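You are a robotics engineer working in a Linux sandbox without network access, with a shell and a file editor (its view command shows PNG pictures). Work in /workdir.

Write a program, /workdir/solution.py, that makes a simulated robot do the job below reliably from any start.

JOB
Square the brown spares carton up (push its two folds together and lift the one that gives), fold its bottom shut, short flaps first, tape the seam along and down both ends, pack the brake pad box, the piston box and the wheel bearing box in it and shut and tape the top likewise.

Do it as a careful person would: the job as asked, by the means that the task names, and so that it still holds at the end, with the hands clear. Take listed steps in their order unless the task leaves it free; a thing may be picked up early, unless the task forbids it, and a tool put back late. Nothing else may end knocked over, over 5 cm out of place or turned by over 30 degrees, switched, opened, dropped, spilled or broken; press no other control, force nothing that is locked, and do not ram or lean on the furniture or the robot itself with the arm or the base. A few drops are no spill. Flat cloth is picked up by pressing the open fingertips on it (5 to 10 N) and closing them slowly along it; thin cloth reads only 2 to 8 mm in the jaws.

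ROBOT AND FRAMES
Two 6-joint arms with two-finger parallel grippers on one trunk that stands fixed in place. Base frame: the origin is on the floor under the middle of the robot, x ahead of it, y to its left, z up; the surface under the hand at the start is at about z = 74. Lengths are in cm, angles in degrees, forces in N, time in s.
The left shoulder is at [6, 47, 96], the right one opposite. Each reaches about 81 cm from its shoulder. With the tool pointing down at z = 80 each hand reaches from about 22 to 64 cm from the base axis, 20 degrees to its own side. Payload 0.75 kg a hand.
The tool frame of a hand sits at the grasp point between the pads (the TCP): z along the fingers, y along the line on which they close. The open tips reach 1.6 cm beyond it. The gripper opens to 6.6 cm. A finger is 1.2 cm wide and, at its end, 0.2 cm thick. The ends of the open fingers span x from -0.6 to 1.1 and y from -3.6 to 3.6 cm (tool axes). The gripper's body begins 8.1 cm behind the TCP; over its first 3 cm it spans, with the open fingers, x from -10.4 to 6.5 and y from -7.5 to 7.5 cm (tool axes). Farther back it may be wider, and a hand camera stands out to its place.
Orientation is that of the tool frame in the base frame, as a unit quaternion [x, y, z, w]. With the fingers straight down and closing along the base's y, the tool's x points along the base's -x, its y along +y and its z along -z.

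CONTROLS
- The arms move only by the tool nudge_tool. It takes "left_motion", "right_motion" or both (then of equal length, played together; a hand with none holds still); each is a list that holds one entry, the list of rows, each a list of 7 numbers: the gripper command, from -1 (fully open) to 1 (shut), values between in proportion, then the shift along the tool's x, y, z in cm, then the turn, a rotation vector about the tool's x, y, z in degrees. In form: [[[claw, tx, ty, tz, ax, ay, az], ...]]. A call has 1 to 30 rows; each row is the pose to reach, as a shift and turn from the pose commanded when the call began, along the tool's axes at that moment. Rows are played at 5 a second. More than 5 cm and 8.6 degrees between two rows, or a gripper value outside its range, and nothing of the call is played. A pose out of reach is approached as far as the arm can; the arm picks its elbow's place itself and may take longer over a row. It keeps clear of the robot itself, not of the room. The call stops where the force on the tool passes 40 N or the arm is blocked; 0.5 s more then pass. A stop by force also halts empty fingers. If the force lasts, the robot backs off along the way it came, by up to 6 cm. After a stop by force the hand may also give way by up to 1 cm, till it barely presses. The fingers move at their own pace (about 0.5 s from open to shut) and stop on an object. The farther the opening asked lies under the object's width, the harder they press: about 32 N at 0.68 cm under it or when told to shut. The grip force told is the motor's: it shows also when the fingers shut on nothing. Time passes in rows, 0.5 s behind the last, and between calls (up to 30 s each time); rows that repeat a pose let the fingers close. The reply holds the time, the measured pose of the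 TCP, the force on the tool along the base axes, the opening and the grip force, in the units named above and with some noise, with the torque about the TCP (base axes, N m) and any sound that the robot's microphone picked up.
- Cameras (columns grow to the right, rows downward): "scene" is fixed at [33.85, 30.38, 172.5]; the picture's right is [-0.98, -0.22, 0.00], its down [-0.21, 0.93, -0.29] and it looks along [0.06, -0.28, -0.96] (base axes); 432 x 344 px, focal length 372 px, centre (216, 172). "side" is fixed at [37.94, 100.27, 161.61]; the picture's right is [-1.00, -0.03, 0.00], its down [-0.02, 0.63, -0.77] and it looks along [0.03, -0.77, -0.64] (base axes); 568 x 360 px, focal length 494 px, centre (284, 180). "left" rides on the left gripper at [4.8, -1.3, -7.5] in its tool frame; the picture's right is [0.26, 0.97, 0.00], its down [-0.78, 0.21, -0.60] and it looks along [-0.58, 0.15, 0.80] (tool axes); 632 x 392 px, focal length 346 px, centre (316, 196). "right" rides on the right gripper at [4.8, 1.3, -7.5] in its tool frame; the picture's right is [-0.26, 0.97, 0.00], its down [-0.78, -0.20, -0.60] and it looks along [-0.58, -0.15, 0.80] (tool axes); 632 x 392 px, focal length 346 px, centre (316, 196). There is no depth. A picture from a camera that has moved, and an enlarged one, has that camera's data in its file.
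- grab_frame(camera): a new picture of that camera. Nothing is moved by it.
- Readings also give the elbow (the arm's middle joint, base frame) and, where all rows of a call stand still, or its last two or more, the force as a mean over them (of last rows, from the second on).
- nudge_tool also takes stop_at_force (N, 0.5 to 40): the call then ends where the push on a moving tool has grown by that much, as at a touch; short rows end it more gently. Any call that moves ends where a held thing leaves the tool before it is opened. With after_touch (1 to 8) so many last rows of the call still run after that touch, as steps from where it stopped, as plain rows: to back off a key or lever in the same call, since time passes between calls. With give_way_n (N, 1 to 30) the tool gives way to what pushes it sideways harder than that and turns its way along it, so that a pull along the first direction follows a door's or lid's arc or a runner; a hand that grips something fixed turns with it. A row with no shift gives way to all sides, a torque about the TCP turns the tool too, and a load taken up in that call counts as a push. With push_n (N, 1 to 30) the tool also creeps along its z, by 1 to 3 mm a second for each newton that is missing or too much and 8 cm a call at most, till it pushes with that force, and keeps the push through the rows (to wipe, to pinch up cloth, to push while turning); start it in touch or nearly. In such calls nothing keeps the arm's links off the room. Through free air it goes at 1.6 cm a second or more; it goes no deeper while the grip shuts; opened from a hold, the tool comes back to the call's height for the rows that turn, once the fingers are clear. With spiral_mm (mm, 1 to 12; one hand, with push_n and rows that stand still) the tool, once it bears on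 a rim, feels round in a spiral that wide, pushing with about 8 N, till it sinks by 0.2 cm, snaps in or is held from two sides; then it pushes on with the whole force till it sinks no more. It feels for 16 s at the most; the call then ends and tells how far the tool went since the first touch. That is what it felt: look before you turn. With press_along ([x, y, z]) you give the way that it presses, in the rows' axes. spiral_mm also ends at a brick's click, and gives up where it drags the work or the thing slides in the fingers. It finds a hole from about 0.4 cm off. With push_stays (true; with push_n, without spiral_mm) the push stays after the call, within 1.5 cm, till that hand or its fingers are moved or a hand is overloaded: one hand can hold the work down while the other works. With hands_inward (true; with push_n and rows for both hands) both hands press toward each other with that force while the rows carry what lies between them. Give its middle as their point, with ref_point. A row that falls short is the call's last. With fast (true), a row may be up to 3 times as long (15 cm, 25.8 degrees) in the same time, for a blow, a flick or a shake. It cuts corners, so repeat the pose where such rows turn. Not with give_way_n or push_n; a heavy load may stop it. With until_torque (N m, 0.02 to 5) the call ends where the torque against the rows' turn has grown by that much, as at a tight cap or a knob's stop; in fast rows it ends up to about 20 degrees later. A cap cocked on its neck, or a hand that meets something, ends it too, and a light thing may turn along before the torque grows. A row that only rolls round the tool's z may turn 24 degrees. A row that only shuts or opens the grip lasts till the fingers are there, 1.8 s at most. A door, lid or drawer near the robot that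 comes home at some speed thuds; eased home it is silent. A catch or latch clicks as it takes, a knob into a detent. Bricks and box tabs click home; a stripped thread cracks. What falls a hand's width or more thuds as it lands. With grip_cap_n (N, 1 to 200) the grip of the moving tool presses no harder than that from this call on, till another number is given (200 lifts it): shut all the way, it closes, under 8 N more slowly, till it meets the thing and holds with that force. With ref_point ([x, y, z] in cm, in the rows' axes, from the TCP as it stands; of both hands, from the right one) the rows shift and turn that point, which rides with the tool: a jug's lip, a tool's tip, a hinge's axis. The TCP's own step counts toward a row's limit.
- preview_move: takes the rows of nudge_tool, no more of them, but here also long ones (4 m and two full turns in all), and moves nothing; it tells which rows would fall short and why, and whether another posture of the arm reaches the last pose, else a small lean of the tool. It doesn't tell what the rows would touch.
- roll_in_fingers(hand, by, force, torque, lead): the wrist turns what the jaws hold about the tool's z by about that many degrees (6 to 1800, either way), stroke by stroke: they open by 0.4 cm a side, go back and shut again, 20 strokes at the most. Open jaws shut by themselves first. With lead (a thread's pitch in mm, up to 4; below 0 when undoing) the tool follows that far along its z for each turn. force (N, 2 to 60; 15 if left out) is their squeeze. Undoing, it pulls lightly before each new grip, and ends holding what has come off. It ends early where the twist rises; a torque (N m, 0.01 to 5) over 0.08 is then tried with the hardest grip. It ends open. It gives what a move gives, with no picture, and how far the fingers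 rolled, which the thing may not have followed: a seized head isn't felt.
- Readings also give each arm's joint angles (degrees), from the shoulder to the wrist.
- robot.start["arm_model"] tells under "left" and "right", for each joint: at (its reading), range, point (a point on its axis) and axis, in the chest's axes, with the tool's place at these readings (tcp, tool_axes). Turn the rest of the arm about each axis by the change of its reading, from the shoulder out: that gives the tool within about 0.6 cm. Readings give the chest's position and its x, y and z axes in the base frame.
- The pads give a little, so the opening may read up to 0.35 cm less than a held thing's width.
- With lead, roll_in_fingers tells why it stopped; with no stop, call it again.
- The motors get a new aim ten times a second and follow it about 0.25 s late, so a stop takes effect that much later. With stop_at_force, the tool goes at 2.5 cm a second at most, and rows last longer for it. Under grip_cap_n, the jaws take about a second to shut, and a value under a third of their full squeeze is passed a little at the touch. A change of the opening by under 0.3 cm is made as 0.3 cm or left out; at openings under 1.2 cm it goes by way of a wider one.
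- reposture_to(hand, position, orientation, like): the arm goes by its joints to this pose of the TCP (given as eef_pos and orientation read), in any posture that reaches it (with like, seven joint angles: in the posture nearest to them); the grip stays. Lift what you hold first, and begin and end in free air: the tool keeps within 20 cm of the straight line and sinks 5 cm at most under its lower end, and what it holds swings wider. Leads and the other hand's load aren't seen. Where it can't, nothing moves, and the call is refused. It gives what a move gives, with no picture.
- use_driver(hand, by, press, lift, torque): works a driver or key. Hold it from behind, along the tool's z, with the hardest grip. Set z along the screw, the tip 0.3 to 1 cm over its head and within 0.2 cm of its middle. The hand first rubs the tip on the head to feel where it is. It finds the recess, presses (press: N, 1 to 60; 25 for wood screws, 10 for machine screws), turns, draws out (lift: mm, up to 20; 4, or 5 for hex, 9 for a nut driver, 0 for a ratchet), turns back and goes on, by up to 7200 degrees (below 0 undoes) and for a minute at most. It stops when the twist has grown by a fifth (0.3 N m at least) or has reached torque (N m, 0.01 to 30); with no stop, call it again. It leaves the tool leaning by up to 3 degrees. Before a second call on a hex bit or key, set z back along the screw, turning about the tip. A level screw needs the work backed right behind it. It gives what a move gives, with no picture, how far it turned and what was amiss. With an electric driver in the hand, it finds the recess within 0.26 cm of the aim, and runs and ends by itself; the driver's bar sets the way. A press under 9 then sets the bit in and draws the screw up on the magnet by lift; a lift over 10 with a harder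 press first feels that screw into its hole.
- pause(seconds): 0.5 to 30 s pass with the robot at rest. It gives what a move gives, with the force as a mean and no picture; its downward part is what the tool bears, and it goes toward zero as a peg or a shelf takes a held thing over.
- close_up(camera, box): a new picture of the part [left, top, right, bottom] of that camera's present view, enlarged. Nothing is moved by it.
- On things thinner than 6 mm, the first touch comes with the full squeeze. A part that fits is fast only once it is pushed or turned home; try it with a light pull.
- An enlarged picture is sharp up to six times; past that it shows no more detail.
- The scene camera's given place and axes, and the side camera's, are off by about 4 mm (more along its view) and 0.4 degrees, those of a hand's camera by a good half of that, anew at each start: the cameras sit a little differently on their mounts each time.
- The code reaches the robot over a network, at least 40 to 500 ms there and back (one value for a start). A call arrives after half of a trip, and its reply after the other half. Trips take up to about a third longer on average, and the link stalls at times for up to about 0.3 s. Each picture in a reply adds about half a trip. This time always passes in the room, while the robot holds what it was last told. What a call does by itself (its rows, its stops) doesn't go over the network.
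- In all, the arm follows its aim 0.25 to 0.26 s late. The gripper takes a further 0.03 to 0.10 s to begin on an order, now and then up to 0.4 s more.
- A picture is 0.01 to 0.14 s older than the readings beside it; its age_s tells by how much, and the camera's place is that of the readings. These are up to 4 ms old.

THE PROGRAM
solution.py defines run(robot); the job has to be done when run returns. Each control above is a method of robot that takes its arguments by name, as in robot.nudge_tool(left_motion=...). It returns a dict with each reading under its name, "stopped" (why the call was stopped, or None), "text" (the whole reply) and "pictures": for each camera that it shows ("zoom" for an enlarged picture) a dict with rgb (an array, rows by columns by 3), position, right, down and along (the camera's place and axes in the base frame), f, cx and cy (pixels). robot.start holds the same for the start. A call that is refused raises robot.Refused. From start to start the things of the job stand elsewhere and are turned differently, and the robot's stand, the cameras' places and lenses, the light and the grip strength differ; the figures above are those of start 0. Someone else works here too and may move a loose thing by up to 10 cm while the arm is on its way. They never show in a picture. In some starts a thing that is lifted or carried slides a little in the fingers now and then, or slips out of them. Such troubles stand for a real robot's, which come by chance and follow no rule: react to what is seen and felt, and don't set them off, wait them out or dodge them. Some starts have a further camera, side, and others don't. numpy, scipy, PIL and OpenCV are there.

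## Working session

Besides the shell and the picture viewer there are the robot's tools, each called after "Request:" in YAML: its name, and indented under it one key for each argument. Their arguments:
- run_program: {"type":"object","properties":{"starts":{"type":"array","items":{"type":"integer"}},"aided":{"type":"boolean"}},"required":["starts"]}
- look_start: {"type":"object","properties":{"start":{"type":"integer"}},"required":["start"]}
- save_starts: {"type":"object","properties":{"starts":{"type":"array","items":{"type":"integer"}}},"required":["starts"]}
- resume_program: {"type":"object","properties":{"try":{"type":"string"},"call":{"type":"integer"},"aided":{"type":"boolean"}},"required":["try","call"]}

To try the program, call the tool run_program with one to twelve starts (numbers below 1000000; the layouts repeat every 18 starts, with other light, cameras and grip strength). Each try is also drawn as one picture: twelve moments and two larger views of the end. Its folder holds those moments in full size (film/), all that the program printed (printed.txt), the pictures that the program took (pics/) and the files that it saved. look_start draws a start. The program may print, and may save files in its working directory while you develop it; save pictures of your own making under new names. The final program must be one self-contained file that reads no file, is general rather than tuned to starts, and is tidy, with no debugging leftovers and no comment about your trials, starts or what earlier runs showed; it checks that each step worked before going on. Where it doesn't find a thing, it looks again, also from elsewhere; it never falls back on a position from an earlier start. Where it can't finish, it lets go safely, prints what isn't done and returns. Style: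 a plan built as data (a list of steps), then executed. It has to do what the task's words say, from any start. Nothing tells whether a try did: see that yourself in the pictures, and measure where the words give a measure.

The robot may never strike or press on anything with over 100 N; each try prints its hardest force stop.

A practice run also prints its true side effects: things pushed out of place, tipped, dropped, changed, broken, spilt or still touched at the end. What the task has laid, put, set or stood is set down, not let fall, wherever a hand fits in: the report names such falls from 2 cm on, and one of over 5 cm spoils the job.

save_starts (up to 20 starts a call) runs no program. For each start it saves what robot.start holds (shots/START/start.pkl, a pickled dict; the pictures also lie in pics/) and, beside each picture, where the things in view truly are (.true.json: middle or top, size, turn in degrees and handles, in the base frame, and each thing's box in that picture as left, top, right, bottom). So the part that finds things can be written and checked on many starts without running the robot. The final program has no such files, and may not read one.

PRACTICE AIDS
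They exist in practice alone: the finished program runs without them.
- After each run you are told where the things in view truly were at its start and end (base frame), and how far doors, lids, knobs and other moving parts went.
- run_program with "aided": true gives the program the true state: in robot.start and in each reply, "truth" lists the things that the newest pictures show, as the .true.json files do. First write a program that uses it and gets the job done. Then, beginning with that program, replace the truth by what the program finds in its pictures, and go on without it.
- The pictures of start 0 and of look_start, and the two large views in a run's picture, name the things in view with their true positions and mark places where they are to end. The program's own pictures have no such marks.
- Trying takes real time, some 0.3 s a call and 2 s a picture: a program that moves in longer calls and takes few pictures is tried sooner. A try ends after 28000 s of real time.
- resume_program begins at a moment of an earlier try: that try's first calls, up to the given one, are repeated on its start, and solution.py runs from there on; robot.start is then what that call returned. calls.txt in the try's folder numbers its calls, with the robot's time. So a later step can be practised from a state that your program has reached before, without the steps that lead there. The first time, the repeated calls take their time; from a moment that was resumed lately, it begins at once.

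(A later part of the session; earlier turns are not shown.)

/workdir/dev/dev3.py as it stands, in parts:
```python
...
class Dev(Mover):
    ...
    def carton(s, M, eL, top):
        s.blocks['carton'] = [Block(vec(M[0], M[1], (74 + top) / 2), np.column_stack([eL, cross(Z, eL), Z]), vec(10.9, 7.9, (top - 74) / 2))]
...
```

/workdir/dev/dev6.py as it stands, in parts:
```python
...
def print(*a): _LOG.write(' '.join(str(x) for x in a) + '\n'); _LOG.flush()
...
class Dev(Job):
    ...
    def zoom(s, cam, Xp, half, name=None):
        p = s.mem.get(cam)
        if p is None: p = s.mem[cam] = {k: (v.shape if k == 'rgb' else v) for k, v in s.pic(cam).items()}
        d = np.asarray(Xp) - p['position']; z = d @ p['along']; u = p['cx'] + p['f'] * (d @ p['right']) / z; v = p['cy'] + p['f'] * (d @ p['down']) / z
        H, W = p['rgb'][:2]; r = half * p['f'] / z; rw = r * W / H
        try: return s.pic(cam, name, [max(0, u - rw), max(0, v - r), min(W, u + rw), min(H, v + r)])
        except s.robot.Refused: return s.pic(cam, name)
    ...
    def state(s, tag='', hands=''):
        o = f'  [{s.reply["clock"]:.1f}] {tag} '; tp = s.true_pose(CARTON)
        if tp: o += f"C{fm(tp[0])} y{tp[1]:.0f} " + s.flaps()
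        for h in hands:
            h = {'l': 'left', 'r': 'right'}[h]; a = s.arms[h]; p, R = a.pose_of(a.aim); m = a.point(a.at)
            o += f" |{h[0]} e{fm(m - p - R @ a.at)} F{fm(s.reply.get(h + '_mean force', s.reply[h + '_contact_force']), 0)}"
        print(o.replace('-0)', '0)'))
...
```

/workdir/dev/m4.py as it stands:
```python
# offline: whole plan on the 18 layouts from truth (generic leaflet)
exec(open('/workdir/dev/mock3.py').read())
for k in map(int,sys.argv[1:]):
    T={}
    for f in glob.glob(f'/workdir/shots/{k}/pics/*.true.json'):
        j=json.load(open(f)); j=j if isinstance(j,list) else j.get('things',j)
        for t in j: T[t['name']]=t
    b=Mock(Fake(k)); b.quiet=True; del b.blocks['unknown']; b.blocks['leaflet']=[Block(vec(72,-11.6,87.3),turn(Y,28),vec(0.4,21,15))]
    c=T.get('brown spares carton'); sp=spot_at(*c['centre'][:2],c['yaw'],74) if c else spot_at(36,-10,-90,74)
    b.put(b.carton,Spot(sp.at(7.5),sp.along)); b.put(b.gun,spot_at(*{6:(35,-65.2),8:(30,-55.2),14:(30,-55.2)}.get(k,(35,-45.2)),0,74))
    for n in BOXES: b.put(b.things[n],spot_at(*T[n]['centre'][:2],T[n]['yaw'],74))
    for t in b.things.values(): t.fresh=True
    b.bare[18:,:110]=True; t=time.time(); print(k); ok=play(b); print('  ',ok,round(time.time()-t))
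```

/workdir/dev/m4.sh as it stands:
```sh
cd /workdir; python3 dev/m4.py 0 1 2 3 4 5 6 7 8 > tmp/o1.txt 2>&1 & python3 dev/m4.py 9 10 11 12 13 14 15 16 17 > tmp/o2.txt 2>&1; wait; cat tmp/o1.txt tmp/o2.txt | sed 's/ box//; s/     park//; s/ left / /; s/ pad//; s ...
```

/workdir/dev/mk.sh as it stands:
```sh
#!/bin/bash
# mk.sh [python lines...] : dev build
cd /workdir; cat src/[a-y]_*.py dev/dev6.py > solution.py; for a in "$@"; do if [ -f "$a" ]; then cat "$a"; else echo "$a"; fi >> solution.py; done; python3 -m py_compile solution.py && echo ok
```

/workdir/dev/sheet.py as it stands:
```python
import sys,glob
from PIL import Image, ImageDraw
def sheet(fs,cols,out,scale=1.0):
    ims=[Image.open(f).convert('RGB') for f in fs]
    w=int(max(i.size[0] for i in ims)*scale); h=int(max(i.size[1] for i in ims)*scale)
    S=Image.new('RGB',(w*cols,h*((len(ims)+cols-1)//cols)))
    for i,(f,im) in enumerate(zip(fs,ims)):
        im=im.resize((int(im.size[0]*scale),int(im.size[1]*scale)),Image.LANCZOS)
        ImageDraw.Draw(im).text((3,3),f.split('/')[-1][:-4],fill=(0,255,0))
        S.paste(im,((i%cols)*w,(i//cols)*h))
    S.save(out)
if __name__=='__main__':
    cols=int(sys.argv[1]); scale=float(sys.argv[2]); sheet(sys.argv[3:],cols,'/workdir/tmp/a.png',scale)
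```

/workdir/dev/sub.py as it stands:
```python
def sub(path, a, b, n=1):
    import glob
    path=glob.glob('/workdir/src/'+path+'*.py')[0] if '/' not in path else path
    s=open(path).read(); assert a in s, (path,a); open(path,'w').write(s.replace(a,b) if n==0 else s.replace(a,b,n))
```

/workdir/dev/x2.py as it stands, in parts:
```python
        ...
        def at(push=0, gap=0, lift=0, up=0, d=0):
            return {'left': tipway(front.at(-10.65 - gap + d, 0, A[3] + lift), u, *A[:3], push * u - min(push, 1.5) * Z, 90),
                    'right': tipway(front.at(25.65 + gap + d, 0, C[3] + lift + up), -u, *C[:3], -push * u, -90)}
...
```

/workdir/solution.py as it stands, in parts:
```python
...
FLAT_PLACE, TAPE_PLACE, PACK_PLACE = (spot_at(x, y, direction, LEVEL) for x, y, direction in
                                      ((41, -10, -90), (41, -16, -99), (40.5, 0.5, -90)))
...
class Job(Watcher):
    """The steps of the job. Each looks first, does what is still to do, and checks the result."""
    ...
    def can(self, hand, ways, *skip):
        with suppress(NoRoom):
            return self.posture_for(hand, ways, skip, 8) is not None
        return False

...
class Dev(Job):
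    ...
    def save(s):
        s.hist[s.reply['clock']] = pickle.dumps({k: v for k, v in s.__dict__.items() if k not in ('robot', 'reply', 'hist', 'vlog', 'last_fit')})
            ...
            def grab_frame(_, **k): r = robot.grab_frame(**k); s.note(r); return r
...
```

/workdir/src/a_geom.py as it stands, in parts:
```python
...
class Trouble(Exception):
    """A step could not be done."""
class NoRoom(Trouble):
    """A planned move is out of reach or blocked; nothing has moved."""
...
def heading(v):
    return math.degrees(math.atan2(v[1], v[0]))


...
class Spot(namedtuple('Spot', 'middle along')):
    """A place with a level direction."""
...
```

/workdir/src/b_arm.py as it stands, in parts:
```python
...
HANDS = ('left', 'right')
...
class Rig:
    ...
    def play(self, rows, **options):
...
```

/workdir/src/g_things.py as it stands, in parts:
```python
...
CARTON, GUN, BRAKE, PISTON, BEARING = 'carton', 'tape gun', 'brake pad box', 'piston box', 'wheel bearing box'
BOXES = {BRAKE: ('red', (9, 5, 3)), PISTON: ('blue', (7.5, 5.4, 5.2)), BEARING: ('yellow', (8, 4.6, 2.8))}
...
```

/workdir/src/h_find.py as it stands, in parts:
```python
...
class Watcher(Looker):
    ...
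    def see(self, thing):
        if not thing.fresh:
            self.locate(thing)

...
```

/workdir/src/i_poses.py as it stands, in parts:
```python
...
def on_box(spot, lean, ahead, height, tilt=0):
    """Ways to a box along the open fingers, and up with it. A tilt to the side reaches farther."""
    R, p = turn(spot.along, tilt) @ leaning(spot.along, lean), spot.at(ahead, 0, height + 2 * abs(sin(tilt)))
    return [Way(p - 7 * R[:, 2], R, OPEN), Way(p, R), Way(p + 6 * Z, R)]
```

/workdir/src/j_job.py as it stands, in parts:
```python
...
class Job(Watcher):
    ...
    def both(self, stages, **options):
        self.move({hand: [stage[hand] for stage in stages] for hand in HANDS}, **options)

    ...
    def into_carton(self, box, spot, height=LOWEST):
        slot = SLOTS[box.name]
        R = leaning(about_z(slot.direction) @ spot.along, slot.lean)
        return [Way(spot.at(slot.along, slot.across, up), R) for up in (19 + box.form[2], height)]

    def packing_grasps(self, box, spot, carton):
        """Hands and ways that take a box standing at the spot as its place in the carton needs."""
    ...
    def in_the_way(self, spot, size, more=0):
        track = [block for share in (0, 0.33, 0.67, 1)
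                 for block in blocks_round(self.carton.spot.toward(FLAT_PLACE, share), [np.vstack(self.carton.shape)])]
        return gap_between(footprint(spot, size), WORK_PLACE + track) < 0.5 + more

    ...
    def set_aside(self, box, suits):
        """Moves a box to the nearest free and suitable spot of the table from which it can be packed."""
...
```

```bash
cd /workdir; cat > tmp/t.py <<'E'
import sys; src=open('/workdir/dev/m4.py').read().replace("ok=play(b); print('  ',ok,round(time.time()-t))","""play(b); box=b.things[{6:BRAKE,9:PISTON}[k]]; height = max(2.3, box.form[2] - 1.2)
    for hand in HANDS:
      for way in (1,-1):
        end=Spot(box.spot.middle,way*box.spot.along)
        for sk in ((),tuple(BOXES),(CARTON,),('platform',)):
          print(hand,round(heading(end.along)),sk[:1],[(l,t) for t in (0,-9,9,-17,17) for l in (5,20,35,48) if b.can(hand,on_box(end,l,0,height,t),box.name,*sk)][:8])
""")
sys.argv=['',6,9]; exec(src)
E
python3 tmp/t.py | grep -v "\[\]"
```

```text
6
TROUBLE square the carton up there is no way to set the brake pad box aside ['square:92', 'clear_work_place:386', 'set_aside:403']
left 171 () [(5, 0), (20, 0), (5, -9), (5, 9), (20, 9), (5, -17), (5, 17), (20, 17)]
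left 171 ('brake pad box',) [(5, 0), (20, 0), (5, -9), (5, 9), (20, 9), (5, -17), (5, 17), (20, 17)]
left 171 ('carton',) [(5, 0), (20, 0), (5, -9), (5, 9), (20, 9), (5, -17), (5, 17), (20, 17)]
left 171 ('platform',) [(5, 0), (20, 0), (5, -9), (5, 9), (20, 9), (5, -17), (5, 17), (20, 17)]
left -9 () [(5, 0), (20, 0), (35, 0), (5, -9), (20, -9), (35, -9), (5, 9), (20, 9)]
left -9 ('brake pad box',) [(5, 0), (20, 0), (35, 0), (5, -9), (20, -9), (35, -9), (5, 9), (20, 9)]
left -9 ('carton',) [(5, 0), (20, 0), (35, 0), (5, -9), (20, -9), (35, -9), (5, 9), (20, 9)]
left -9 ('platform',) [(5, 0), (20, 0), (35, 0), (48, 0), (5, -9), (20, -9), (35, -9), (48, -9)]
right 171 () [(5, 0), (5, -9), (20, -9), (5, -17), (20, -17), (35, -17)]
right 171 ('brake pad box',) [(5, 0), (5, -9), (20, -9), (5, -17), (20, -17), (35, -17)]
right 171 ('carton',) [(5, 0), (5, -9), (20, -9), (5, -17), (20, -17), (35, -17)]
right 171 ('platform',) [(5, 0), (5, -9), (20, -9), (5, -17), (20, -17), (35, -17)]
right -9 () [(5, 0), (20, 0), (35, 0), (20, -9), (35, -9), (5, 9), (20, 9), (35, 9)]
right -9 ('brake pad box',) [(5, 0), (20, 0), (35, 0), (20, -9), (35, -9), (5, 9), (20, 9), (35, 9)]
right -9 ('carton',) [(5, 0), (20, 0), (35, 0), (20, -9), (35, -9), (5, 9), (20, 9), (35, 9)]
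right -9 ('platform',) [(5, 0), (20, 0), (35, 0), (48, 0), (20, -9), (35, -9), (48, -9), (5, 9)]
9
     park wheel bearing box left (44 7) -> (52 18) -60
     park brake pad box left (30 6) -> (36 32) 0
TROUBLE square the carton up there is no way to set the piston box aside ['square:92', 'clear_work_place:386', 'set_aside:403']
right 83 () [(48, -9), (35, -17), (48, -17)]
right 83 ('brake pad box',) [(48, -9), (35, -17), (48, -17)]
right 83 ('carton',) [(48, -9), (35, -17), (48, -17)]
right 83 ('platform',) [(48, -9), (35, -17), (48, -17)]
```

```bash
cd /workdir; python3 - <<'E'
import sys; sys.path.insert(0,'dev')
from sub import sub
sub('j_',"self.can(hand, self.into_carton(box, carton), CARTON, box.name)","self.can(hand, self.into_carton(box, carton), CARTON, *BOXES)")
sub('j_','''        for box in boxes:
            if self.in_the_way(box.spot, box.form):
                self.set_aside(box, lambda spot: not self.in_the_way(spot, box.form, 1))
''','''        for box in boxes:
            if self.in_the_way(box.spot, box.form):
                self.see(box)
                if not self.packing_grasps(box, box.spot, PACK_PLACE):
                    with suppress(NoRoom):
                        self.set_aside(box)
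                        continue
                    self.set_aside(box, anywhere=True)
                self.set_aside(box)
''')
sub('j_','''    def set_aside(self, box, suits):
        """Moves a box to the nearest free and suitable spot of the table from which it can be packed."""
        self.see(box)
''','''    def set_aside(self, box, anywhere=False):
        """Moves a box to the nearest free spot from which it can be packed: outside the work place, or anywhere."""
''')
sub('j_',"if suits(spot) and self.packing","if (anywhere or not self.in_the_way(spot, box.form, 1)) and self.packing")
sub('j_',"raise Trouble(f'there is no way to set","raise NoRoom(f'there is no way to set")
sub('j_',"self.set_aside(box, lambda spot: True)","self.set_aside(box, anywhere=True)")
sub('j_','''                self.see(box)
                if not self.packing_grasps(box, box.spot, PACK_PLACE):
                    with suppress(NoRoom):
                        self.set_aside(box)
                        continue
                    self.set_aside(box, anywhere=True)
                self.set_aside(box)
''','''                self.see(box)
                if not self.set_aside(box) and not (self.set_aside(box, anywhere=True) and self.set_aside(box)):
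                    raise Trouble(f'there is no way to set the {box.name} aside')
''')
sub('j_','''                        return
        raise NoRoom(f'there is no way to set the {box.name} aside')
''','''                        return True
        return False
''')
sub('j_','''outside the work place, or anywhere."""''','''outside the work place, or anywhere.
        Tells whether there was one."""''')
E
bash dev/m4.sh | grep -E "^ ?(6|9|10) |False"
```

```text
 6  brake (33 3) -> (52 18) -90  piston (45 1) -> (62 16) 0  bearing (55 -2) -> (60 26) -30    True 5
 9  bearing (44 7) -> (52 18) -60  brake (30 6) -> (36 32) 0  piston right (57 -0) -> (38 18) 60  piston (38 18) -> (50 30) -30    True 12
 10  brake (47 5) -> (52 18) -90  piston (34 -2) -> (62 16) 0  bearing right (60 -8) -> (56 -12) 60    True 4
```

```bash
cd /workdir
grep -A32 "^== 5" runs/091_start4/log.txt | cut -c1-230; python3 dev/sheet.py 4 0.8 runs/091_start4/m*.png
```

```text
== 5 [431.2] tape its bottom
  [436] v49 ok tape g  (39.5 -60.5 -1.2) err(-0.51 -0.34 -1.16) mis 0.031 firm 506
  [451] v51 confirm carton 0/145130 err(0.20 -0.37 -1.24)
  [479] v53 ok carton folded (41.1 -16.1 -97.8) err(0.04 -0.52 -0.84) mis 0.023 firm 1569 next pressed -1968 W(90) b(84 84 30 29) t(0 1 1 0)
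  [490] v55 confirm carton 180/115230 err(0.04 -0.52 -0.84)
  [502.2] shut C(37.9 -14.9 86.6) y-110 W(88) b(90 90 90 30) t(0 1 0 -1) |l e(-0.6 -0.2 -0.5) F(0 -2 23)
  [509] v56 ok carton shut (37.9 -15.2 -110.5) err(0.04 -0.26 -0.53) mis 0.019 firm 827
  [513] v57 confirm tape g 468/37794 err(-0.51 -0.34 -1.16)
  [522] v58 hold tape g (-1.0 1.2 5.5 -1.0) mis 0.069 w 2.16 err(0.1 -0.6 0.1) piv 100.5 true 100.2
  [524] v59 hold tape g (0.1 0.1 -4.4 -0.4) mis 0.062 w 2.16 err(0.2 -0.6 0.1) piv 100.6 true 101.7
  [535] v60 hold tape g (-0.1 -0.1 2.3 -0.7) mis 0.102 w 2.16 err(-0.5 -0.2 0.3) piv 102.9 true 102.5
  [541.2] wall roller(-13.1 -0.5 -4.8) slant 14 C(37.9 -14.9 86.6) y-110 W(88) b(90 90 90 30) t(0 1 0 -1) |l e(-0.5 -0.3 -0.5) F(0 0 24) |r e(-0.1 0.2 0.0) F(8 10 1)
  [547.7] stick roller(-12.0 -0.7 -5.1) slant 15 C(37.9 -14.9 86.6) y-110 W(88) b(90 90 90 30) t(0 1 0 -1) |l e(-0.6 -0.3 -0.5) F(0 -2 24) |r e(-0.1 0.4 -0.0) F(-2 2 -8)
  [552.5] up roller(-12.1 -0.1 -1.3) slant 23 C(37.9 -14.9 86.6) y-110 W(88) b(90 90 90 30) t(0 1 0 -1) |l e(-0.6 -0.3 -0.5) F(-1 0 24) |r e(0.1 -0.1 0.1) F(8 13 1)
  [560.6] edge roller(-10.4 0.0 1.0) slant 26 C(37.9 -14.9 86.6) y-110 W(88) b(90 90 90 30) t(0 1 0 -1) |l e(-0.6 -0.3 -0.5) F(-1 -1 23) |r e(-0.1 0.6 -0.2) F(7 10 1)
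  [575.2] top roller(3.9 4.5 0.4) slant 32 C(29.4 -14.4 86.6) y-122 W(87) b(97 93 90 -11) t(0 1 1 0) |l e(1.3 0.6 -1.2) F(6 -8 10) |r e(-0.8 1.1 -0.2) F(0 5 6)
  [589.5] off roller(8.6 3.9 0.3) slant 54 C(30.0 -15.1 86.6) y-123 W(87) b(100 98 91 -7) t(0 1 0 3) |l e(-0.1 0.1 -0.9) F(-1 -1 24) |r e(0.4 0.4 0.9) F(1 1 2)
  [596.6] over roller(6.6 2.6 0.0) slant 58 C(30.0 -15.1 86.6) y-123 W(87) b(100 100 91 -6) t(0 1 0 3) |l e(-0.1 0.1 -0.9) F(-1 -1 24) |r e(-0.7 0.2 -0.7) F(1 1 -1)
  [599.2] down54 roller(6.0 2.7 -1.3) slant 60 C(30.0 -15.1 86.6) y-123 W(87) b(100 116 91 -9) t(0 1 0 3) |l e(-0.1 0.1 -0.9) F(0 -1 24) |r e(-0.2 0.5 0.3) F(-5 -7 11)
  [601.9] down50 roller(5.6 2.0 -3.0) slant 57 C(30.0 -15.1 86.6) y-123 W(87) b(100 131 91 -12) t(0 1 0 3) |l e(-0.1 0.1 -0.9) F(-1 0 25) |r e(-0.5 0.7 -0.1) F(0 0 -4)
  [604.4] down44 roller(5.9 2.0 -3.7) slant 49 C(30.0 -15.1 86.6) y-123 W(87) b(100 138 91 -12) t(0 1 0 3) |l e(-0.1 0.1 -0.9) F(0 0 25) |r e(-0.5 0.4 -0.2) F(-2 -3 -4)
  [606.7] down38 roller(5.8 2.1 -4.1) slant 42 C(30.1 -15.1 86.6) y-123 W(87) b(100 142 91 -14) t(0 1 0 3) |l e(-0.1 0.1 -0.9) F(1 -1 24) |r e(-0.2 0.3 -0.1) F(-4 -1 -2)
  [609.7] down30 roller(5.5 2.2 -4.2) slant 33 C(30.1 -15.1 86.6) y-123 W(87) b(100 136 91 -14) t(0 1 0 3) |l e(-0.1 0.1 -0.9) F(0 -2 24) |r e(0.3 0.5 0.3) F(-2 0 -6)
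  [642] v62 NO carton folded (30.1 -15.6 -123.2) err(-0.00 -0.58 -0.18) mis 0.188 firm 469 next shut -6802 W(87) b(89 90 53 -6) t(0 1 0 2)
  [642] v62 NO carton shut (29.7 -15.7 -123.4) err(-0.37 -0.70 -0.40) mis 0.126 firm 519 next folded -349 W(87) b(89 90 53 -6) t(0 1 0 2)
  [642] v62 NO carton shut (29.7 -15.7 -123.3) err(-0.36 -0.71 -0.34) mis 0.125 firm 560 next folded -363 W(87) b(89 90 53 -6) t(0 1 0 2)
  [642] v62 NO carton shut (29.2 -11.5 -37.0) err(-0.86 3.47 85.97) mis 0.275 firm 272 next pressed -572 W(87) b(89 90 53 -6) t(0 1 0 2)
  [642] v62 NO carton shut (29.7 -15.7 -123.3) err(-0.40 -0.73 -0.28) mis 0.127 firm 515 next folded -344 W(87) b(89 90 53 -6) t(0 1 0 2)
Trouble at "tape its bottom": the carton could not be made out from its ends
  [649] v64 NO carton shut (29.3 -11.7 -36.5) err(-0.82 3.31 86.46) mis 0.283 firm 208 next pressed -554 W(87) b(89 90 53 -6) t(0 1 0 2)
  [649] v64 NO carton shut (29.7 -15.8 -123.3) err(-0.35 -0.80 -0.26) mis 0.129 firm 541 next folded -382 W(87) b(89 90 53 -6) t(0 1 0 2)
  [649] v64 NO carton shut (29.7 -15.8 -123.5) err(-0.36 -0.76 -0.51) mis 0.128 firm 573 next folded -394 W(87) b(89 90 53 -6) t(0 1 0 2)
  [649] v64 NO carton shut (29.2 -11.9 -35.0) err(-0.89 3.10 87.97) mis 0.277 firm 262 next pressed -576 W(87) b(89 90 53 -6) t(0 1 0 2)
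```

View /workdir/tmp/a.png

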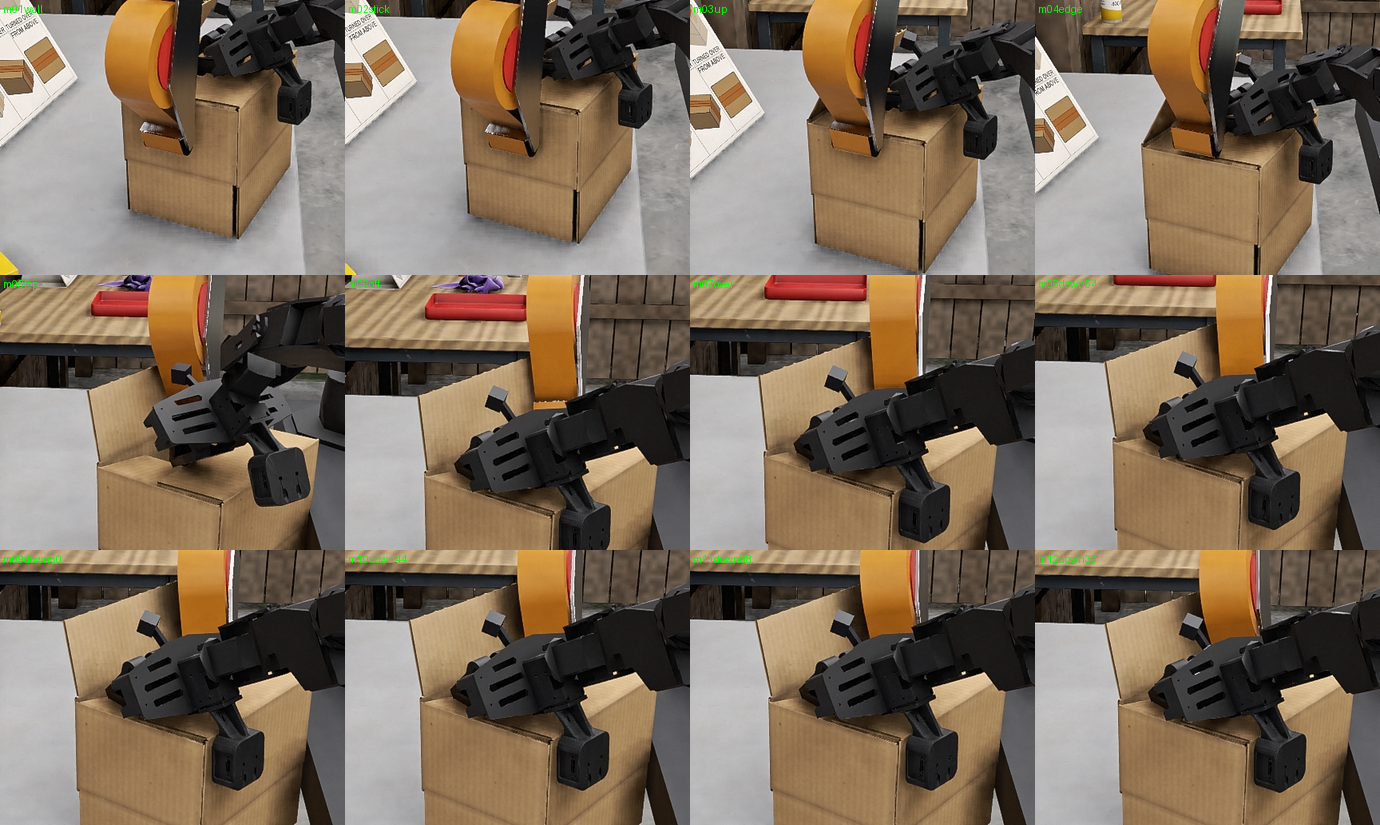

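```bash
cd /workdir; grep -A9 "^== 4" runs/091_start1/log.txt | cut -c1-230; awk '$2>412 && $2<470' runs/091_start1/calls.txt | awk '{printf "%s:%s:%s ",$1,$2,substr($4,1,1)}'; ls runs/091_start1/film; python3 dev/sheet.py 3 0.7 runs/091_start1/v04[4-9]*.jpg
```

```text
== 4 [413.3] fold its bottom shut
  [442] v47 confirm carton 724/133662 err(0.33 0.47 -0.60)
   >> 451.8 ['stopped in row 23 (left hand)=the arm was blocked (hand on something outside); the commanded pose is now the measured one', 'STOPPED stopped in row 23 (left hand): the arm was blocked (hand on something outside); the
Trouble at "fold its bottom shut": a move ended early: stopped in row 23 (left hand): the arm was blocked (hand on something outside); the commanded pose is now the measured one
   >> 453.7 ['stopped in row 2 (right hand)=the held thing left the tool; the commanded pose is now the measured one', 'STOPPED stopped in row 2 (right hand): the held thing left the tool; the commanded pose is now the measured on
   >> 470.9 ['stopped in row 13 (right hand)=the arm was blocked; the commanded pose is now the measured one', 'STOPPED stopped in row 13 (right hand): the arm was blocked; the commanded pose is now the measured one']
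Trouble at "fold its bottom shut": a move ended early: stopped in row 13 (right hand): the arm was blocked; the commanded pose is now the measured one
  [485] v50 NO carton open (69.5 41.5 -150.0) err(32.63 69.26 -36.98) mis 1.000 firm 0 next shorts in 0 W(61) b(-1 19 1 -12) t(0 -1 3 -4)
  [485] v50 NO carton pressed (27.0 -35.1 -79.1) err(-9.83 -7.35 33.86) mis 0.342 firm 100 next open -8 W(61) b(-1 19 1 -12) t(0 -1 3 -4)
  [485] v50 NO carton shorts in (26.9 -35.0 -81.2) err(-9.97 -7.16 31.76) mis 0.339 firm 115 next pressed -36 W(61) b(-1 19 1 -12) t(0 -1 3 -4)
194:412.4:n 195:413.3:n 196:413.4:g 197:421.1:n 198:426.8:n 199:433.4:n 200:439.1:n 201:439.9:n 202:440.8:n 203:441.6:n 204:441.8:g 205:442.0:g 206:446.8:n 207:451.8:n 208:453.7:n 209:460.5:n 210:464.1:n 211:465.0:n 212:465.1:g 00_0s.png
01_27s.png
02_62s.png
03_84s.png
04_114s.png
05_154s.png
06_208s.png
07_259s.png
08_327s.png
09_412s.png
10_544s.png
11_667s.png
```

View /workdir/tmp/a.png

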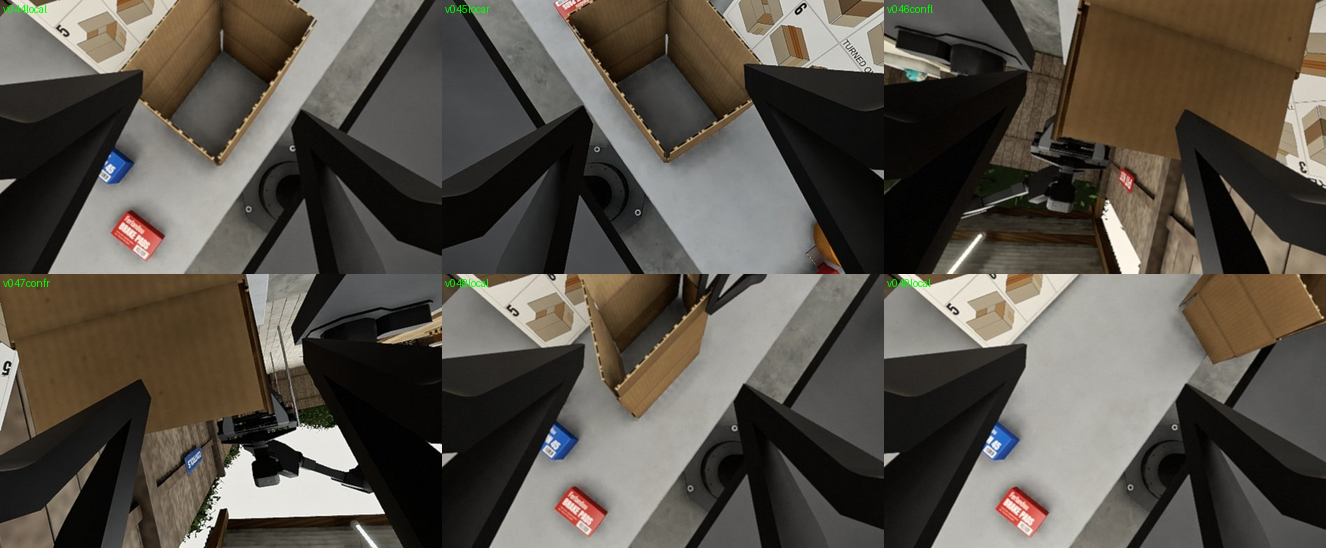

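```bash
cd /workdir
cat > dev/x1.py <<'E'
def _both(s, stages, **o):
    f = sys._getframe(1).f_code.co_name
    if f != WATCH: return Job.both(s, stages, **o)
    for k in range(0, len(stages), EVERY):
        Job.both(s, stages[k:k + EVERY], **dict(o, hold=0))
        s.n = getattr(s, 'n', 0) + 1; s.zoom('scene', s.carton.spot.at(up=14), 20, f'm{s.n:02d}')
        s.state('F%.0f' % np.linalg.norm(s.arms['right'].force), 'lr')
        if s.n >= LAST: raise SystemError
Dev.both = _both
E
dev/mk.sh "FROM='091_start1'" "UNTIL=5" "TRIES=1" "WATCH,EVERY,LAST='crease',1,12" dev/x1.py "Dev.n=0" "_i=Dev.__init__
def _init(s,r): _i(s,r); s.n=0
Dev.__init__=_init"
```

```text
ok
```

Request:
resume_program:
  try: "091_start1"
  call: 196
  aided: true

```text
start 1: the program ran to its end; ended at 458 s after 33 calls; force stops 0; side effects: spares carton left bottom is still touched; spares carton right bottom is still touched; spares carton front bottom is still touched; picture: runs/098_start1/film.png
truly, at the start (base frame, cm): brown spares carton middle [44.7, -5.0, 74.2], turned -83.0 degrees; brake pad box middle [33.9, 24.3, 75.5], turned 130.0 degrees; brown spares carton inside top [40.3, -5.5, 81.8], turned -83.0 degrees; piston box middle [46.4, 15.0, 76.6], turned -125.0 degrees; wheel bearing box middle [60.1, 16.8, 75.4], turned -154.0 degrees; brown spares carton front bottom flap middle [35.9, -6.1, 74.2], turned to 0.0 degrees (shut 90.0, open 0.0); brown spares carton left bottom flap middle [35.9, -3.0, 74.8], turned to 0.0 degrees (shut 90.0, open 0.0); brown spares carton back bottom flap middle [37.8, -20.9, 75.1], turned to 0.0 degrees (shut 90.0, open 0.0); brown spares carton right bottom flap middle [38.5, -23.9, 74.4], turned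 to -0.0 degrees (shut 90.0, open 0.0); brown spares carton left wall middle [44.3, -2.0, 74.8], turned to 2.0 degrees (shut 90.0, open 0.0); brown spares carton back wall middle [46.6, -19.8, 75.1], turned to 178.0 degrees (shut 90.0, open 0.0); brown spares carton right wall middle [47.0, -22.8, 74.4], turned to 2.0 degrees (shut 90.0, open 0.0); brown spares carton left top flap middle [52.8, -0.9, 74.8], turned to 0.0 degrees (shut 90.0, open 0.0); brown spares carton front top flap middle [53.5, -3.8, 74.2], turned to 0.0 degrees (shut 90.0, open 0.0); brown spares carton back top flap middle [55.4, -18.7, 75.1], turned to 0.0 degrees (shut 90.0, open 0.0); brown spares carton right top flap middle [55.4, -21.8, 74.4], turned to -0.0 degrees (shut 90.0, open 0.0)
truly, at the end (base frame, cm): brown spares carton middle [32.4, 0.3, 86.6], turned -89.0 degrees; brake pad box middle [38.0, 31.5, 75.5], turned -179.0 degrees; brown spares carton inside top [40.0, 0.5, 91.1], turned -89.0 degrees; piston box middle [51.8, 23.7, 76.6], turned 179.0 degrees; wheel bearing box middle [60.1, 16.8, 75.4], turned -154.0 degrees; brown spares carton left bottom flap middle [39.8, 7.2, 90.1], turned to 108.4 degrees (shut 90.0, open 0.0); brown spares carton right bottom flap middle [40.3, -6.9, 90.1], turned to 108.7 degrees (shut 90.0, open 0.0); brown spares carton right wall middle [40.2, -10.6, 86.6], turned to 87.4 degrees (shut 90.0, open 0.0); brown spares carton left wall middle [39.9, 10.8, 86.6], turned to 87.4 degrees (shut 90.0, open 0.0); brown spares carton front bottom flap middle [32.4, 0.3, 95.5], turned to 0.5 degrees (shut 90.0, open 0.0); brown spares carton back bottom flap middle [47.8, -0.1, 95.5], turned to -1.5 degrees (shut 90.0, open 0.0); brown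 spares carton right top flap middle [40.2, -10.5, 78.1], turned to 0.9 degrees (shut 90.0, open 0.0); brown spares carton left top flap middle [39.9, 10.8, 78.1], turned to 0.1 degrees (shut 90.0, open 0.0); brown spares carton back wall middle [47.7, -0.1, 86.6], turned to 92.6 degrees (shut 90.0, open 0.0); brown spares carton front top flap middle [32.6, 0.3, 77.8], turned to 4.1 degrees (shut 90.0, open 0.0); brown spares carton back top flap middle [47.8, -0.1, 77.8], turned to -1.1 degrees (shut 90.0, open 0.0)
truly, parts that move: brown spares carton front bottom flap turns from 90 (shut) to 0 (open) degrees: 0 at the start, -2.2 to 0.5 on the way, 0.5 at the end; brown spares carton left bottom flap turns from 90 (shut) to 0 (open) degrees: 0 at the start, 0 to 114.6 on the way, 108.4 at the end; brown spares carton back bottom flap turns from 90 (shut) to 0 (open) degrees: 0 at the start, -2.2 to 0.1 on the way, -1.5 at the end; brown spares carton right bottom flap turns from 90 (shut) to 0 (open) degrees: -0 at the start, -0 to 111.8 on the way, 108.7 at the end; brown spares carton left wall turns from 90 (shut) to 0 (open) degrees: 2 at the start, 2 to 134.9 on the way, 87.4 at the end; brown spares carton back wall turns from 90 (shut) to 0 (open) degrees: 178 at the start, 45.1 to 178 on the way, 92.6 at the end; brown spares carton right wall turns from 90 (shut) to 0 (open) degrees: 2 at the start, 2 to 134.9 on the way, 87.4 at the end; brown spares carton left top flap turns from 90 (shut) to 0 (open) degrees: 0 at the start, 0 to 0.1 on the way, 0.1 at the end
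```

```bash
cd /workdir; head -18 runs/098_start1/log.txt | cut -c1-170;  python3 dev/sheet.py 4 0.8 runs/098_start1/m*.png
```

```text
resumed 413.4 413.3
== 4 [413.4] fold its bottom shut
  [440] v47 confirm carton 751/135108 err(0.33 0.47 -0.60)
  [442.1] F0 C(40.6 0.1 86.6) y-89 W(86) b(0 1 0 0) t(0 1 0 1) |l e(-0.1 -0.3 -0.1) F(-3 1 0) |r e(-0.0 -0.0 0.1) F(-3 -2 0)
  [443.6] F0 C(40.6 -0.1 86.6) y-89 W(86) b(2 3 0 0) t(0 1 0 1) |l e(0.1 -0.1 -0.1) F(-3 3 0) |r e(0.2 -0.1 0.1) F(-3 -3 1)
  [444.8] F3 C(40.6 -0.1 86.6) y-89 W(86) b(11 12 0 0) t(0 1 0 1) |l e(0.0 -0.2 -0.1) F(-2 6 0) |r e(0.0 0.0 0.0) F(-2 -6 1)
  [446.2] F3 C(40.6 -0.1 86.6) y-89 W(86) b(19 20 0 0) t(0 1 0 1) |l e(0.3 0.0 -0.1) F(-2 6 1) |r e(0.2 -0.2 0.1) F(-3 -7 1)
  [447.5] F3 C(40.5 -0.1 86.6) y-89 W(86) b(34 35 0 0) t(0 1 0 1) |l e(0.3 0.0 -0.2) F(-4 6 2) |r e(0.3 -0.1 0.0) F(-4 -7 2)
  [448.9] F3 C(40.5 -0.1 86.6) y-89 W(86) b(48 49 -1 -1) t(0 1 0 1) |l e(0.3 -0.0 0.1) F(-2 6 5) |r e(0.4 0.0 0.3) F(-2 -5 6)
  [450.2] F3 C(40.2 0.0 86.6) y-89 W(86) b(65 66 -2 -2) t(0 1 3 -1) |l e(-0.1 -0.4 0.3) F(2 -1 9) |r e(-0.1 0.5 0.4) F(2 0 8)
  [451.6] F4 C(40.2 0.1 86.6) y-89 W(87) b(90 87 -2 -2) t(0 1 3 0) |l e(-0.1 -0.1 -0.3) F(0 0 7) |r e(0.0 0.3 -0.2) F(1 0 6)
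  [452.9] F5 C(40.2 0.1 86.6) y-89 W(87) b(107 101 -2 -2) t(0 1 3 0) |l e(-0.5 -0.2 -0.5) F(0 -2 6) |r e(-0.1 0.2 -0.2) F(0 1 8)
  [454.0] F6 C(40.2 0.1 86.6) y-89 W(87) b(115 109 -2 -2) t(0 1 3 0) |l e(-0.5 -0.3 -0.4) F(1 -5 5) |r e(0.0 0.3 -0.2) F(0 3 8)
  [455.6] F6 C(40.1 0.1 86.6) y-89 W(87) b(112 112 -2 -2) t(0 1 3 0) |l e(-0.4 -0.4 -0.3) F(0 -3 6) |r e(-0.0 0.2 -0.3) F(2 2 4)
  [457.3] F6 C(40.0 0.1 86.6) y-89 W(87) b(108 109 0 -2) t(0 1 4 -1) |l e(-0.5 -0.5 -0.2) F(0 -2 4) |r e(-0.1 0.2 -0.1) F(-1 2 5)
CRASH Traceback (most recent call last):
  File "solution.py", line 1782, in run
    try: main(b)
```

View /workdir/tmp/a.png

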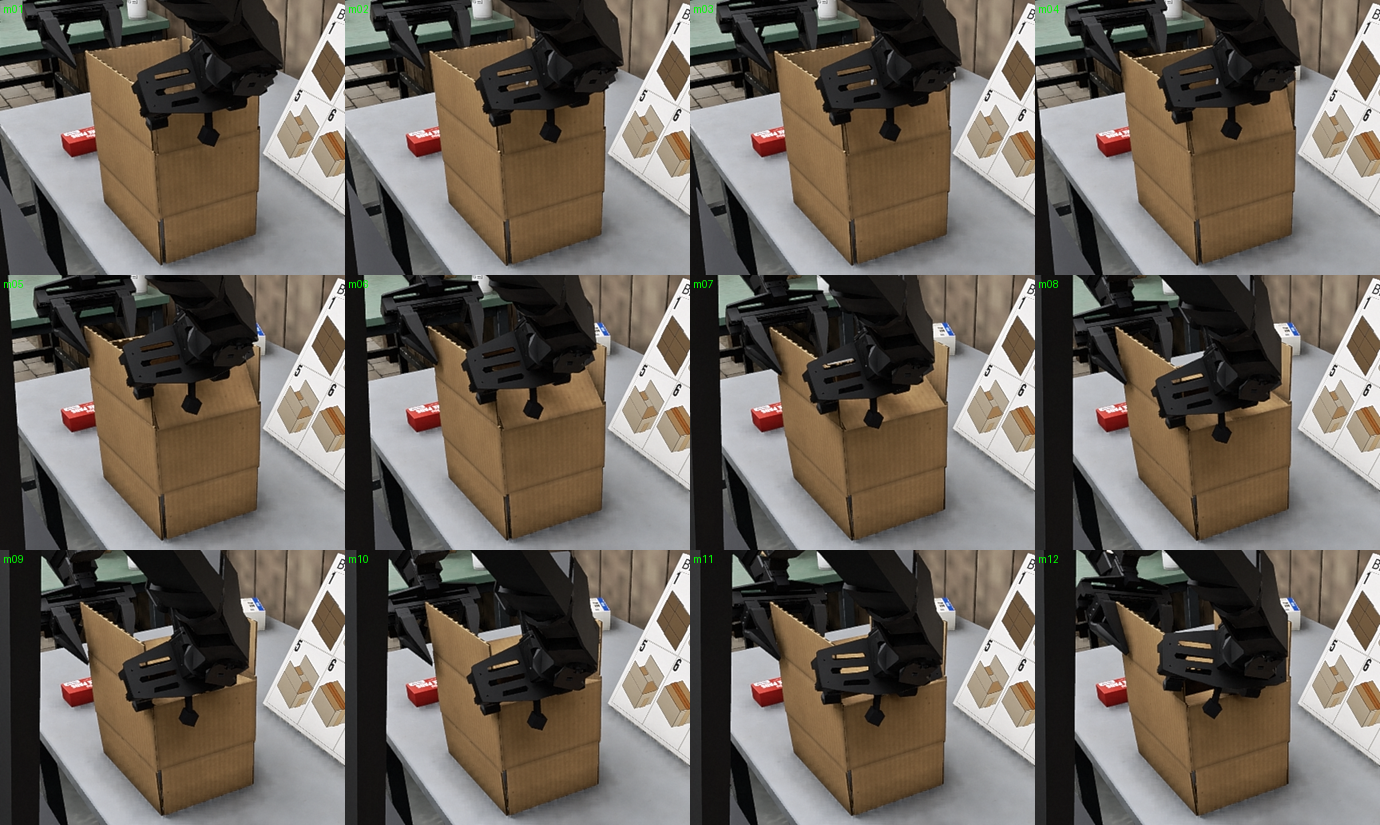

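```bash
cd /workdir; cat > dev/peek.py <<'E'
from PIL import Image
def run(robot):
    o=open('log.txt','w')
    for cam in ('scene','left','right'):
        r=robot.grab_frame(camera=cam); Image.fromarray(r['pictures'][cam]['rgb']).save('m_'+cam+'.png')
        if cam=='scene': print([(t['name'][19:],[round(x,1) for x in t['centre']],t.get('yaw'),t.get('now')) for t in r['truth'] if 'carton' in t['name'] and 'top' not in t['name']],file=o)
    print({k:v for k,v in robot.start.items() if 'pos' in k or 'force' in k or 'width' in k},file=o); o.close()
E
cp dev/peek.py solution.py
```

```text
(no output)
```

Request:
resume_program:
  try: "091_start1"
  call: 206
  aided: true

```text
start 1: the program crashed; ended at 447 s after 1 calls; force stops 0; side effects: spares carton front bottom is still touched; spares carton right bottom is still touched; picture: runs/099_start1/film.png
truly, at the start (base frame, cm): brown spares carton middle [44.7, -5.0, 74.2], turned -83.0 degrees; brake pad box middle [33.9, 24.3, 75.5], turned 130.0 degrees; brown spares carton inside top [40.3, -5.5, 81.8], turned -83.0 degrees; piston box middle [46.4, 15.0, 76.6], turned -125.0 degrees; wheel bearing box middle [60.1, 16.8, 75.4], turned -154.0 degrees; brown spares carton front bottom flap middle [35.9, -6.1, 74.2], turned to 0.0 degrees (shut 90.0, open 0.0); brown spares carton left bottom flap middle [35.9, -3.0, 74.8], turned to 0.0 degrees (shut 90.0, open 0.0); brown spares carton back bottom flap middle [37.8, -20.9, 75.1], turned to 0.0 degrees (shut 90.0, open 0.0); brown spares carton right bottom flap middle [38.5, -23.9, 74.4], turned to -0.0 degrees (shut 90.0, open 0.0); brown spares carton left wall middle [44.3, -2.0, 74.8], turned to 2.0 degrees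 (shut 90.0, open 0.0); brown spares carton back wall middle [46.6, -19.8, 75.1], turned to 178.0 degrees (shut 90.0, open 0.0); brown spares carton right wall middle [47.0, -22.8, 74.4], turned to 2.0 degrees (shut 90.0, open 0.0); brown spares carton left top flap middle [52.8, -0.9, 74.8], turned to 0.0 degrees (shut 90.0, open 0.0); brown spares carton front top flap middle [53.5, -3.8, 74.2], turned to 0.0 degrees (shut 90.0, open 0.0); brown spares carton back top flap middle [55.4, -18.7, 75.1], turned to 0.0 degrees (shut 90.0, open 0.0); brown spares carton right top flap middle [55.4, -21.8, 74.4], turned to -0.0 degrees (shut 90.0, open 0.0)
truly, at the end (base frame, cm): brown spares carton middle [35.4, 0.8, 86.6], turned -68.0 degrees; brake pad box middle [38.0, 31.5, 75.5], turned -179.0 degrees; brown spares carton inside top [42.5, 3.7, 91.1], turned -68.0 degrees; piston box middle [51.8, 23.7, 76.6], turned 179.0 degrees; wheel bearing box middle [60.1, 16.8, 75.4], turned -154.0 degrees; brown spares carton left bottom flap middle [38.0, 6.8, 95.1], turned to 1.5 degrees (shut 90.0, open 0.0); brown spares carton left wall middle [38.1, 6.9, 86.7], turned to 36.3 degrees (shut 90.0, open 0.0); brown spares carton front bottom flap middle [34.7, 0.6, 95.5], turned to -10.2 degrees (shut 90.0, open 0.0); brown spares carton right bottom flap middle [46.1, -12.3, 95.1], turned to 10.9 degrees (shut 90.0, open 0.0); brown spares carton back bottom flap middle [48.9, -6.7, 95.5], turned to -7.6 degrees (shut 90.0, open 0.0); brown spares carton right wall middle [45.7, -13.0, 86.6], turned to 36.3 degrees (shut 90.0, open 0.0); brown spares carton left top flap middle [38.1, 6.9, 78.2], turned to 0.1 degrees (shut 90.0, open 0.0); brown spares carton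 back wall middle [48.5, -6.9, 86.7], turned to 143.7 degrees (shut 90.0, open 0.0); brown spares carton front top flap middle [35.4, 0.9, 77.8], turned to 0.8 degrees (shut 90.0, open 0.0); brown spares carton right top flap middle [45.8, -12.9, 78.1], turned to 0.9 degrees (shut 90.0, open 0.0); brown spares carton back top flap middle [48.5, -6.9, 77.8], turned to 0.1 degrees (shut 90.0, open 0.0)
truly, parts that move: brown spares carton front bottom flap turns from 90 (shut) to 0 (open) degrees: 0 at the start, -10.2 to 0.2 on the way, -10.2 at the end; brown spares carton left bottom flap turns from 90 (shut) to 0 (open) degrees: 0 at the start, 0 to 1.5 on the way, 1.5 at the end; brown spares carton back bottom flap turns from 90 (shut) to 0 (open) degrees: 0 at the start, -7.6 to 0.1 on the way, -7.6 at the end; brown spares carton right bottom flap turns from 90 (shut) to 0 (open) degrees: -0 at the start, -0 to 10.9 on the way, 10.9 at the end; brown spares carton left wall turns from 90 (shut) to 0 (open) degrees: 2 at the start, 2 to 86.4 on the way, 36.3 at the end; brown spares carton back wall turns from 90 (shut) to 0 (open) degrees: 178 at the start, 93.6 to 178 on the way, 143.7 at the end; brown spares carton right wall turns from 90 (shut) to 0 (open) degrees: 2 at the start, 2 to 86.4 on the way, 36.3 at the end; brown spares carton left top flap turns from 90 (shut) to 0 (open) degrees: 0 at the start, 0 to 0.1 on the way, 0.1 at the end
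Traceback (most recent call last):
  File "solution.py", line 6, in run
    if cam=='scene': print([(t['name'][19:],[round(x,1) for x in t['centre']],t.get('yaw'),t.get('now')) for t in r['truth'] if 'carton' in t['name'] and 'top' not in t['name']],file=o)
                                                                 ~^^^^^^^^^^
KeyError: 'centre'
```

```bash
cd /workdir; cat runs/099_start1/log.txt | cut -c1-700;  python3 dev/sheet.py 3 0.8 runs/099_start1/m*.png
```

```text
(no output)
```

View /workdir/tmp/a.png

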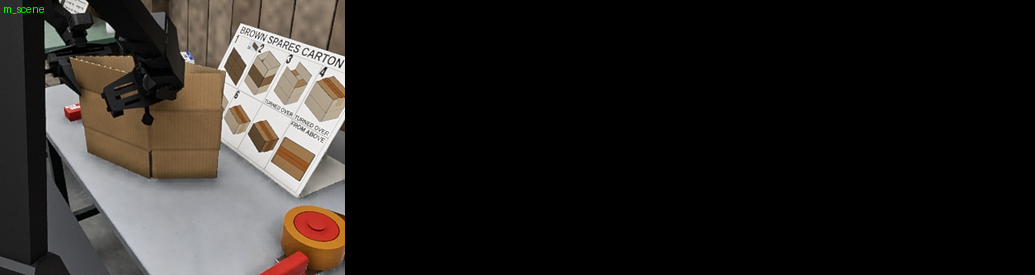

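```bash
cd /workdir; cat >> dev/x1.py <<'E'
_i=Dev.__init__
def _init(s,r): _i(s,r); s.n=0
Dev.__init__=_init
E
dev/mk.sh "FROM='091_start1'" "UNTIL=5" "TRIES=1" "WATCH,EVERY,LAST='crease',4,3" dev/x1.py
```

```text
ok
```

Request:
resume_program:
  try: "091_start1"
  call: 196
  aided: true

```text
start 1: the program ran to its end; ended at 448 s after 16 calls; force stops 0; side effects: spares carton front bottom is still touched; spares carton right bottom is still touched; picture: runs/100_start1/film.png
truly, at the start (base frame, cm): brown spares carton middle [44.7, -5.0, 74.2], turned -83.0 degrees; brake pad box middle [33.9, 24.3, 75.5], turned 130.0 degrees; brown spares carton inside top [40.3, -5.5, 81.8], turned -83.0 degrees; piston box middle [46.4, 15.0, 76.6], turned -125.0 degrees; wheel bearing box middle [60.1, 16.8, 75.4], turned -154.0 degrees; brown spares carton front bottom flap middle [35.9, -6.1, 74.2], turned to 0.0 degrees (shut 90.0, open 0.0); brown spares carton left bottom flap middle [35.9, -3.0, 74.8], turned to 0.0 degrees (shut 90.0, open 0.0); brown spares carton back bottom flap middle [37.8, -20.9, 75.1], turned to 0.0 degrees (shut 90.0, open 0.0); brown spares carton right bottom flap middle [38.5, -23.9, 74.4], turned to -0.0 degrees (shut 90.0, open 0.0); brown spares carton left wall middle [44.3, -2.0, 74.8], turned to 2.0 degrees (shut 90.0, open 0.0); brown spares carton back wall middle [46.6, -19.8, 75.1], turned to 178.0 degrees (shut 90.0, open 0.0); brown spares carton right wall middle [47.0, -22.8, 74.4], turned to 2.0 degrees (shut 90.0, open 0.0); brown spares carton left top flap middle [52.8, -0.9, 74.8], turned to 0.0 degrees (shut 90.0, open 0.0); brown spares carton front top flap middle [53.5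, -3.8, 74.2], turned to 0.0 degrees (shut 90.0, open 0.0); brown spares carton back top flap middle [55.4, -18.7, 75.1], turned to 0.0 degrees (shut 90.0, open 0.0); brown spares carton right top flap middle [55.4, -21.8, 74.4], turned to -0.0 degrees (shut 90.0, open 0.0)
truly, at the end (base frame, cm): brown spares carton middle [35.3, 0.9, 86.6], turned -68.0 degrees; brake pad box middle [38.0, 31.5, 75.5], turned -179.0 degrees; piston box middle [51.8, 23.7, 76.6], turned 179.0 degrees; wheel bearing box middle [60.1, 16.8, 75.4], turned -154.0 degrees; brown spares carton left bottom flap middle [38.0, 6.8, 95.1], turned to 1.5 degrees (shut 90.0, open 0.0); brown spares carton left wall middle [38.1, 6.9, 86.7], turned to 36.6 degrees (shut 90.0, open 0.0); brown spares carton front bottom flap middle [34.7, 0.6, 95.5], turned to -10.3 degrees (shut 90.0, open 0.0); brown spares carton right bottom flap middle [46.1, -12.3, 95.1], turned to 11.1 degrees (shut 90.0, open 0.0); brown spares carton back bottom flap middle [48.9, -6.6, 95.5], turned to -7.7 degrees (shut 90.0, open 0.0); brown spares carton right wall middle [45.7, -12.9, 86.6], turned to 36.6 degrees (shut 90.0, open 0.0); brown spares carton left top flap middle [38.1, 6.9, 78.2], turned to 0.1 degrees (shut 90.0, open 0.0); brown spares carton back wall middle [48.5, -6.8, 86.7], turned to 143.4 degrees (shut 90.0, open 0.0); brown spares carton front top flap middle [35.4, 0.9, 77.8], turned to 0.9 degrees (shut 90.0, open 0.0); brown spares carton right top flap middle [45.7, -12.8, 78.1], turned to 0.9 degrees (shut 90.0, open 0.0); brown spares carton back top flap middle [48.5, -6.8, 77.8], turned to -0.0 degrees (shut 90.0, open 0.0); leaflet middle [72.5, -11.4, 87.3], turned -94.0 degrees
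truly, parts that move: brown spares carton front bottom flap turns from 90 (shut) to 0 (open) degrees: 0 at the start, -10.3 to 0.2 on the way, -10.3 at the end; brown spares carton left bottom flap turns from 90 (shut) to 0 (open) degrees: 0 at the start, 0 to 6.5 on the way, 1.5 at the end; brown spares carton back bottom flap turns from 90 (shut) to 0 (open) degrees: 0 at the start, -8.6 to 0.1 on the way, -7.7 at the end; brown spares carton right bottom flap turns from 90 (shut) to 0 (open) degrees: -0 at the start, -0 to 11.7 on the way, 11.1 at the end; brown spares carton left wall turns from 90 (shut) to 0 (open) degrees: 2 at the start, 2 to 86.4 on the way, 36.6 at the end; brown spares carton back wall turns from 90 (shut) to 0 (open) degrees: 178 at the start, 93.6 to 178 on the way, 143.4 at the end; brown spares carton right wall turns from 90 (shut) to 0 (open) degrees: 2 at the start, 2 to 86.4 on the way, 36.6 at the end; brown spares carton left top flap turns from 90 (shut) to 0 (open) degrees: 0 at the start, 0 to 0.1 on the way, 0.1 at the end
```

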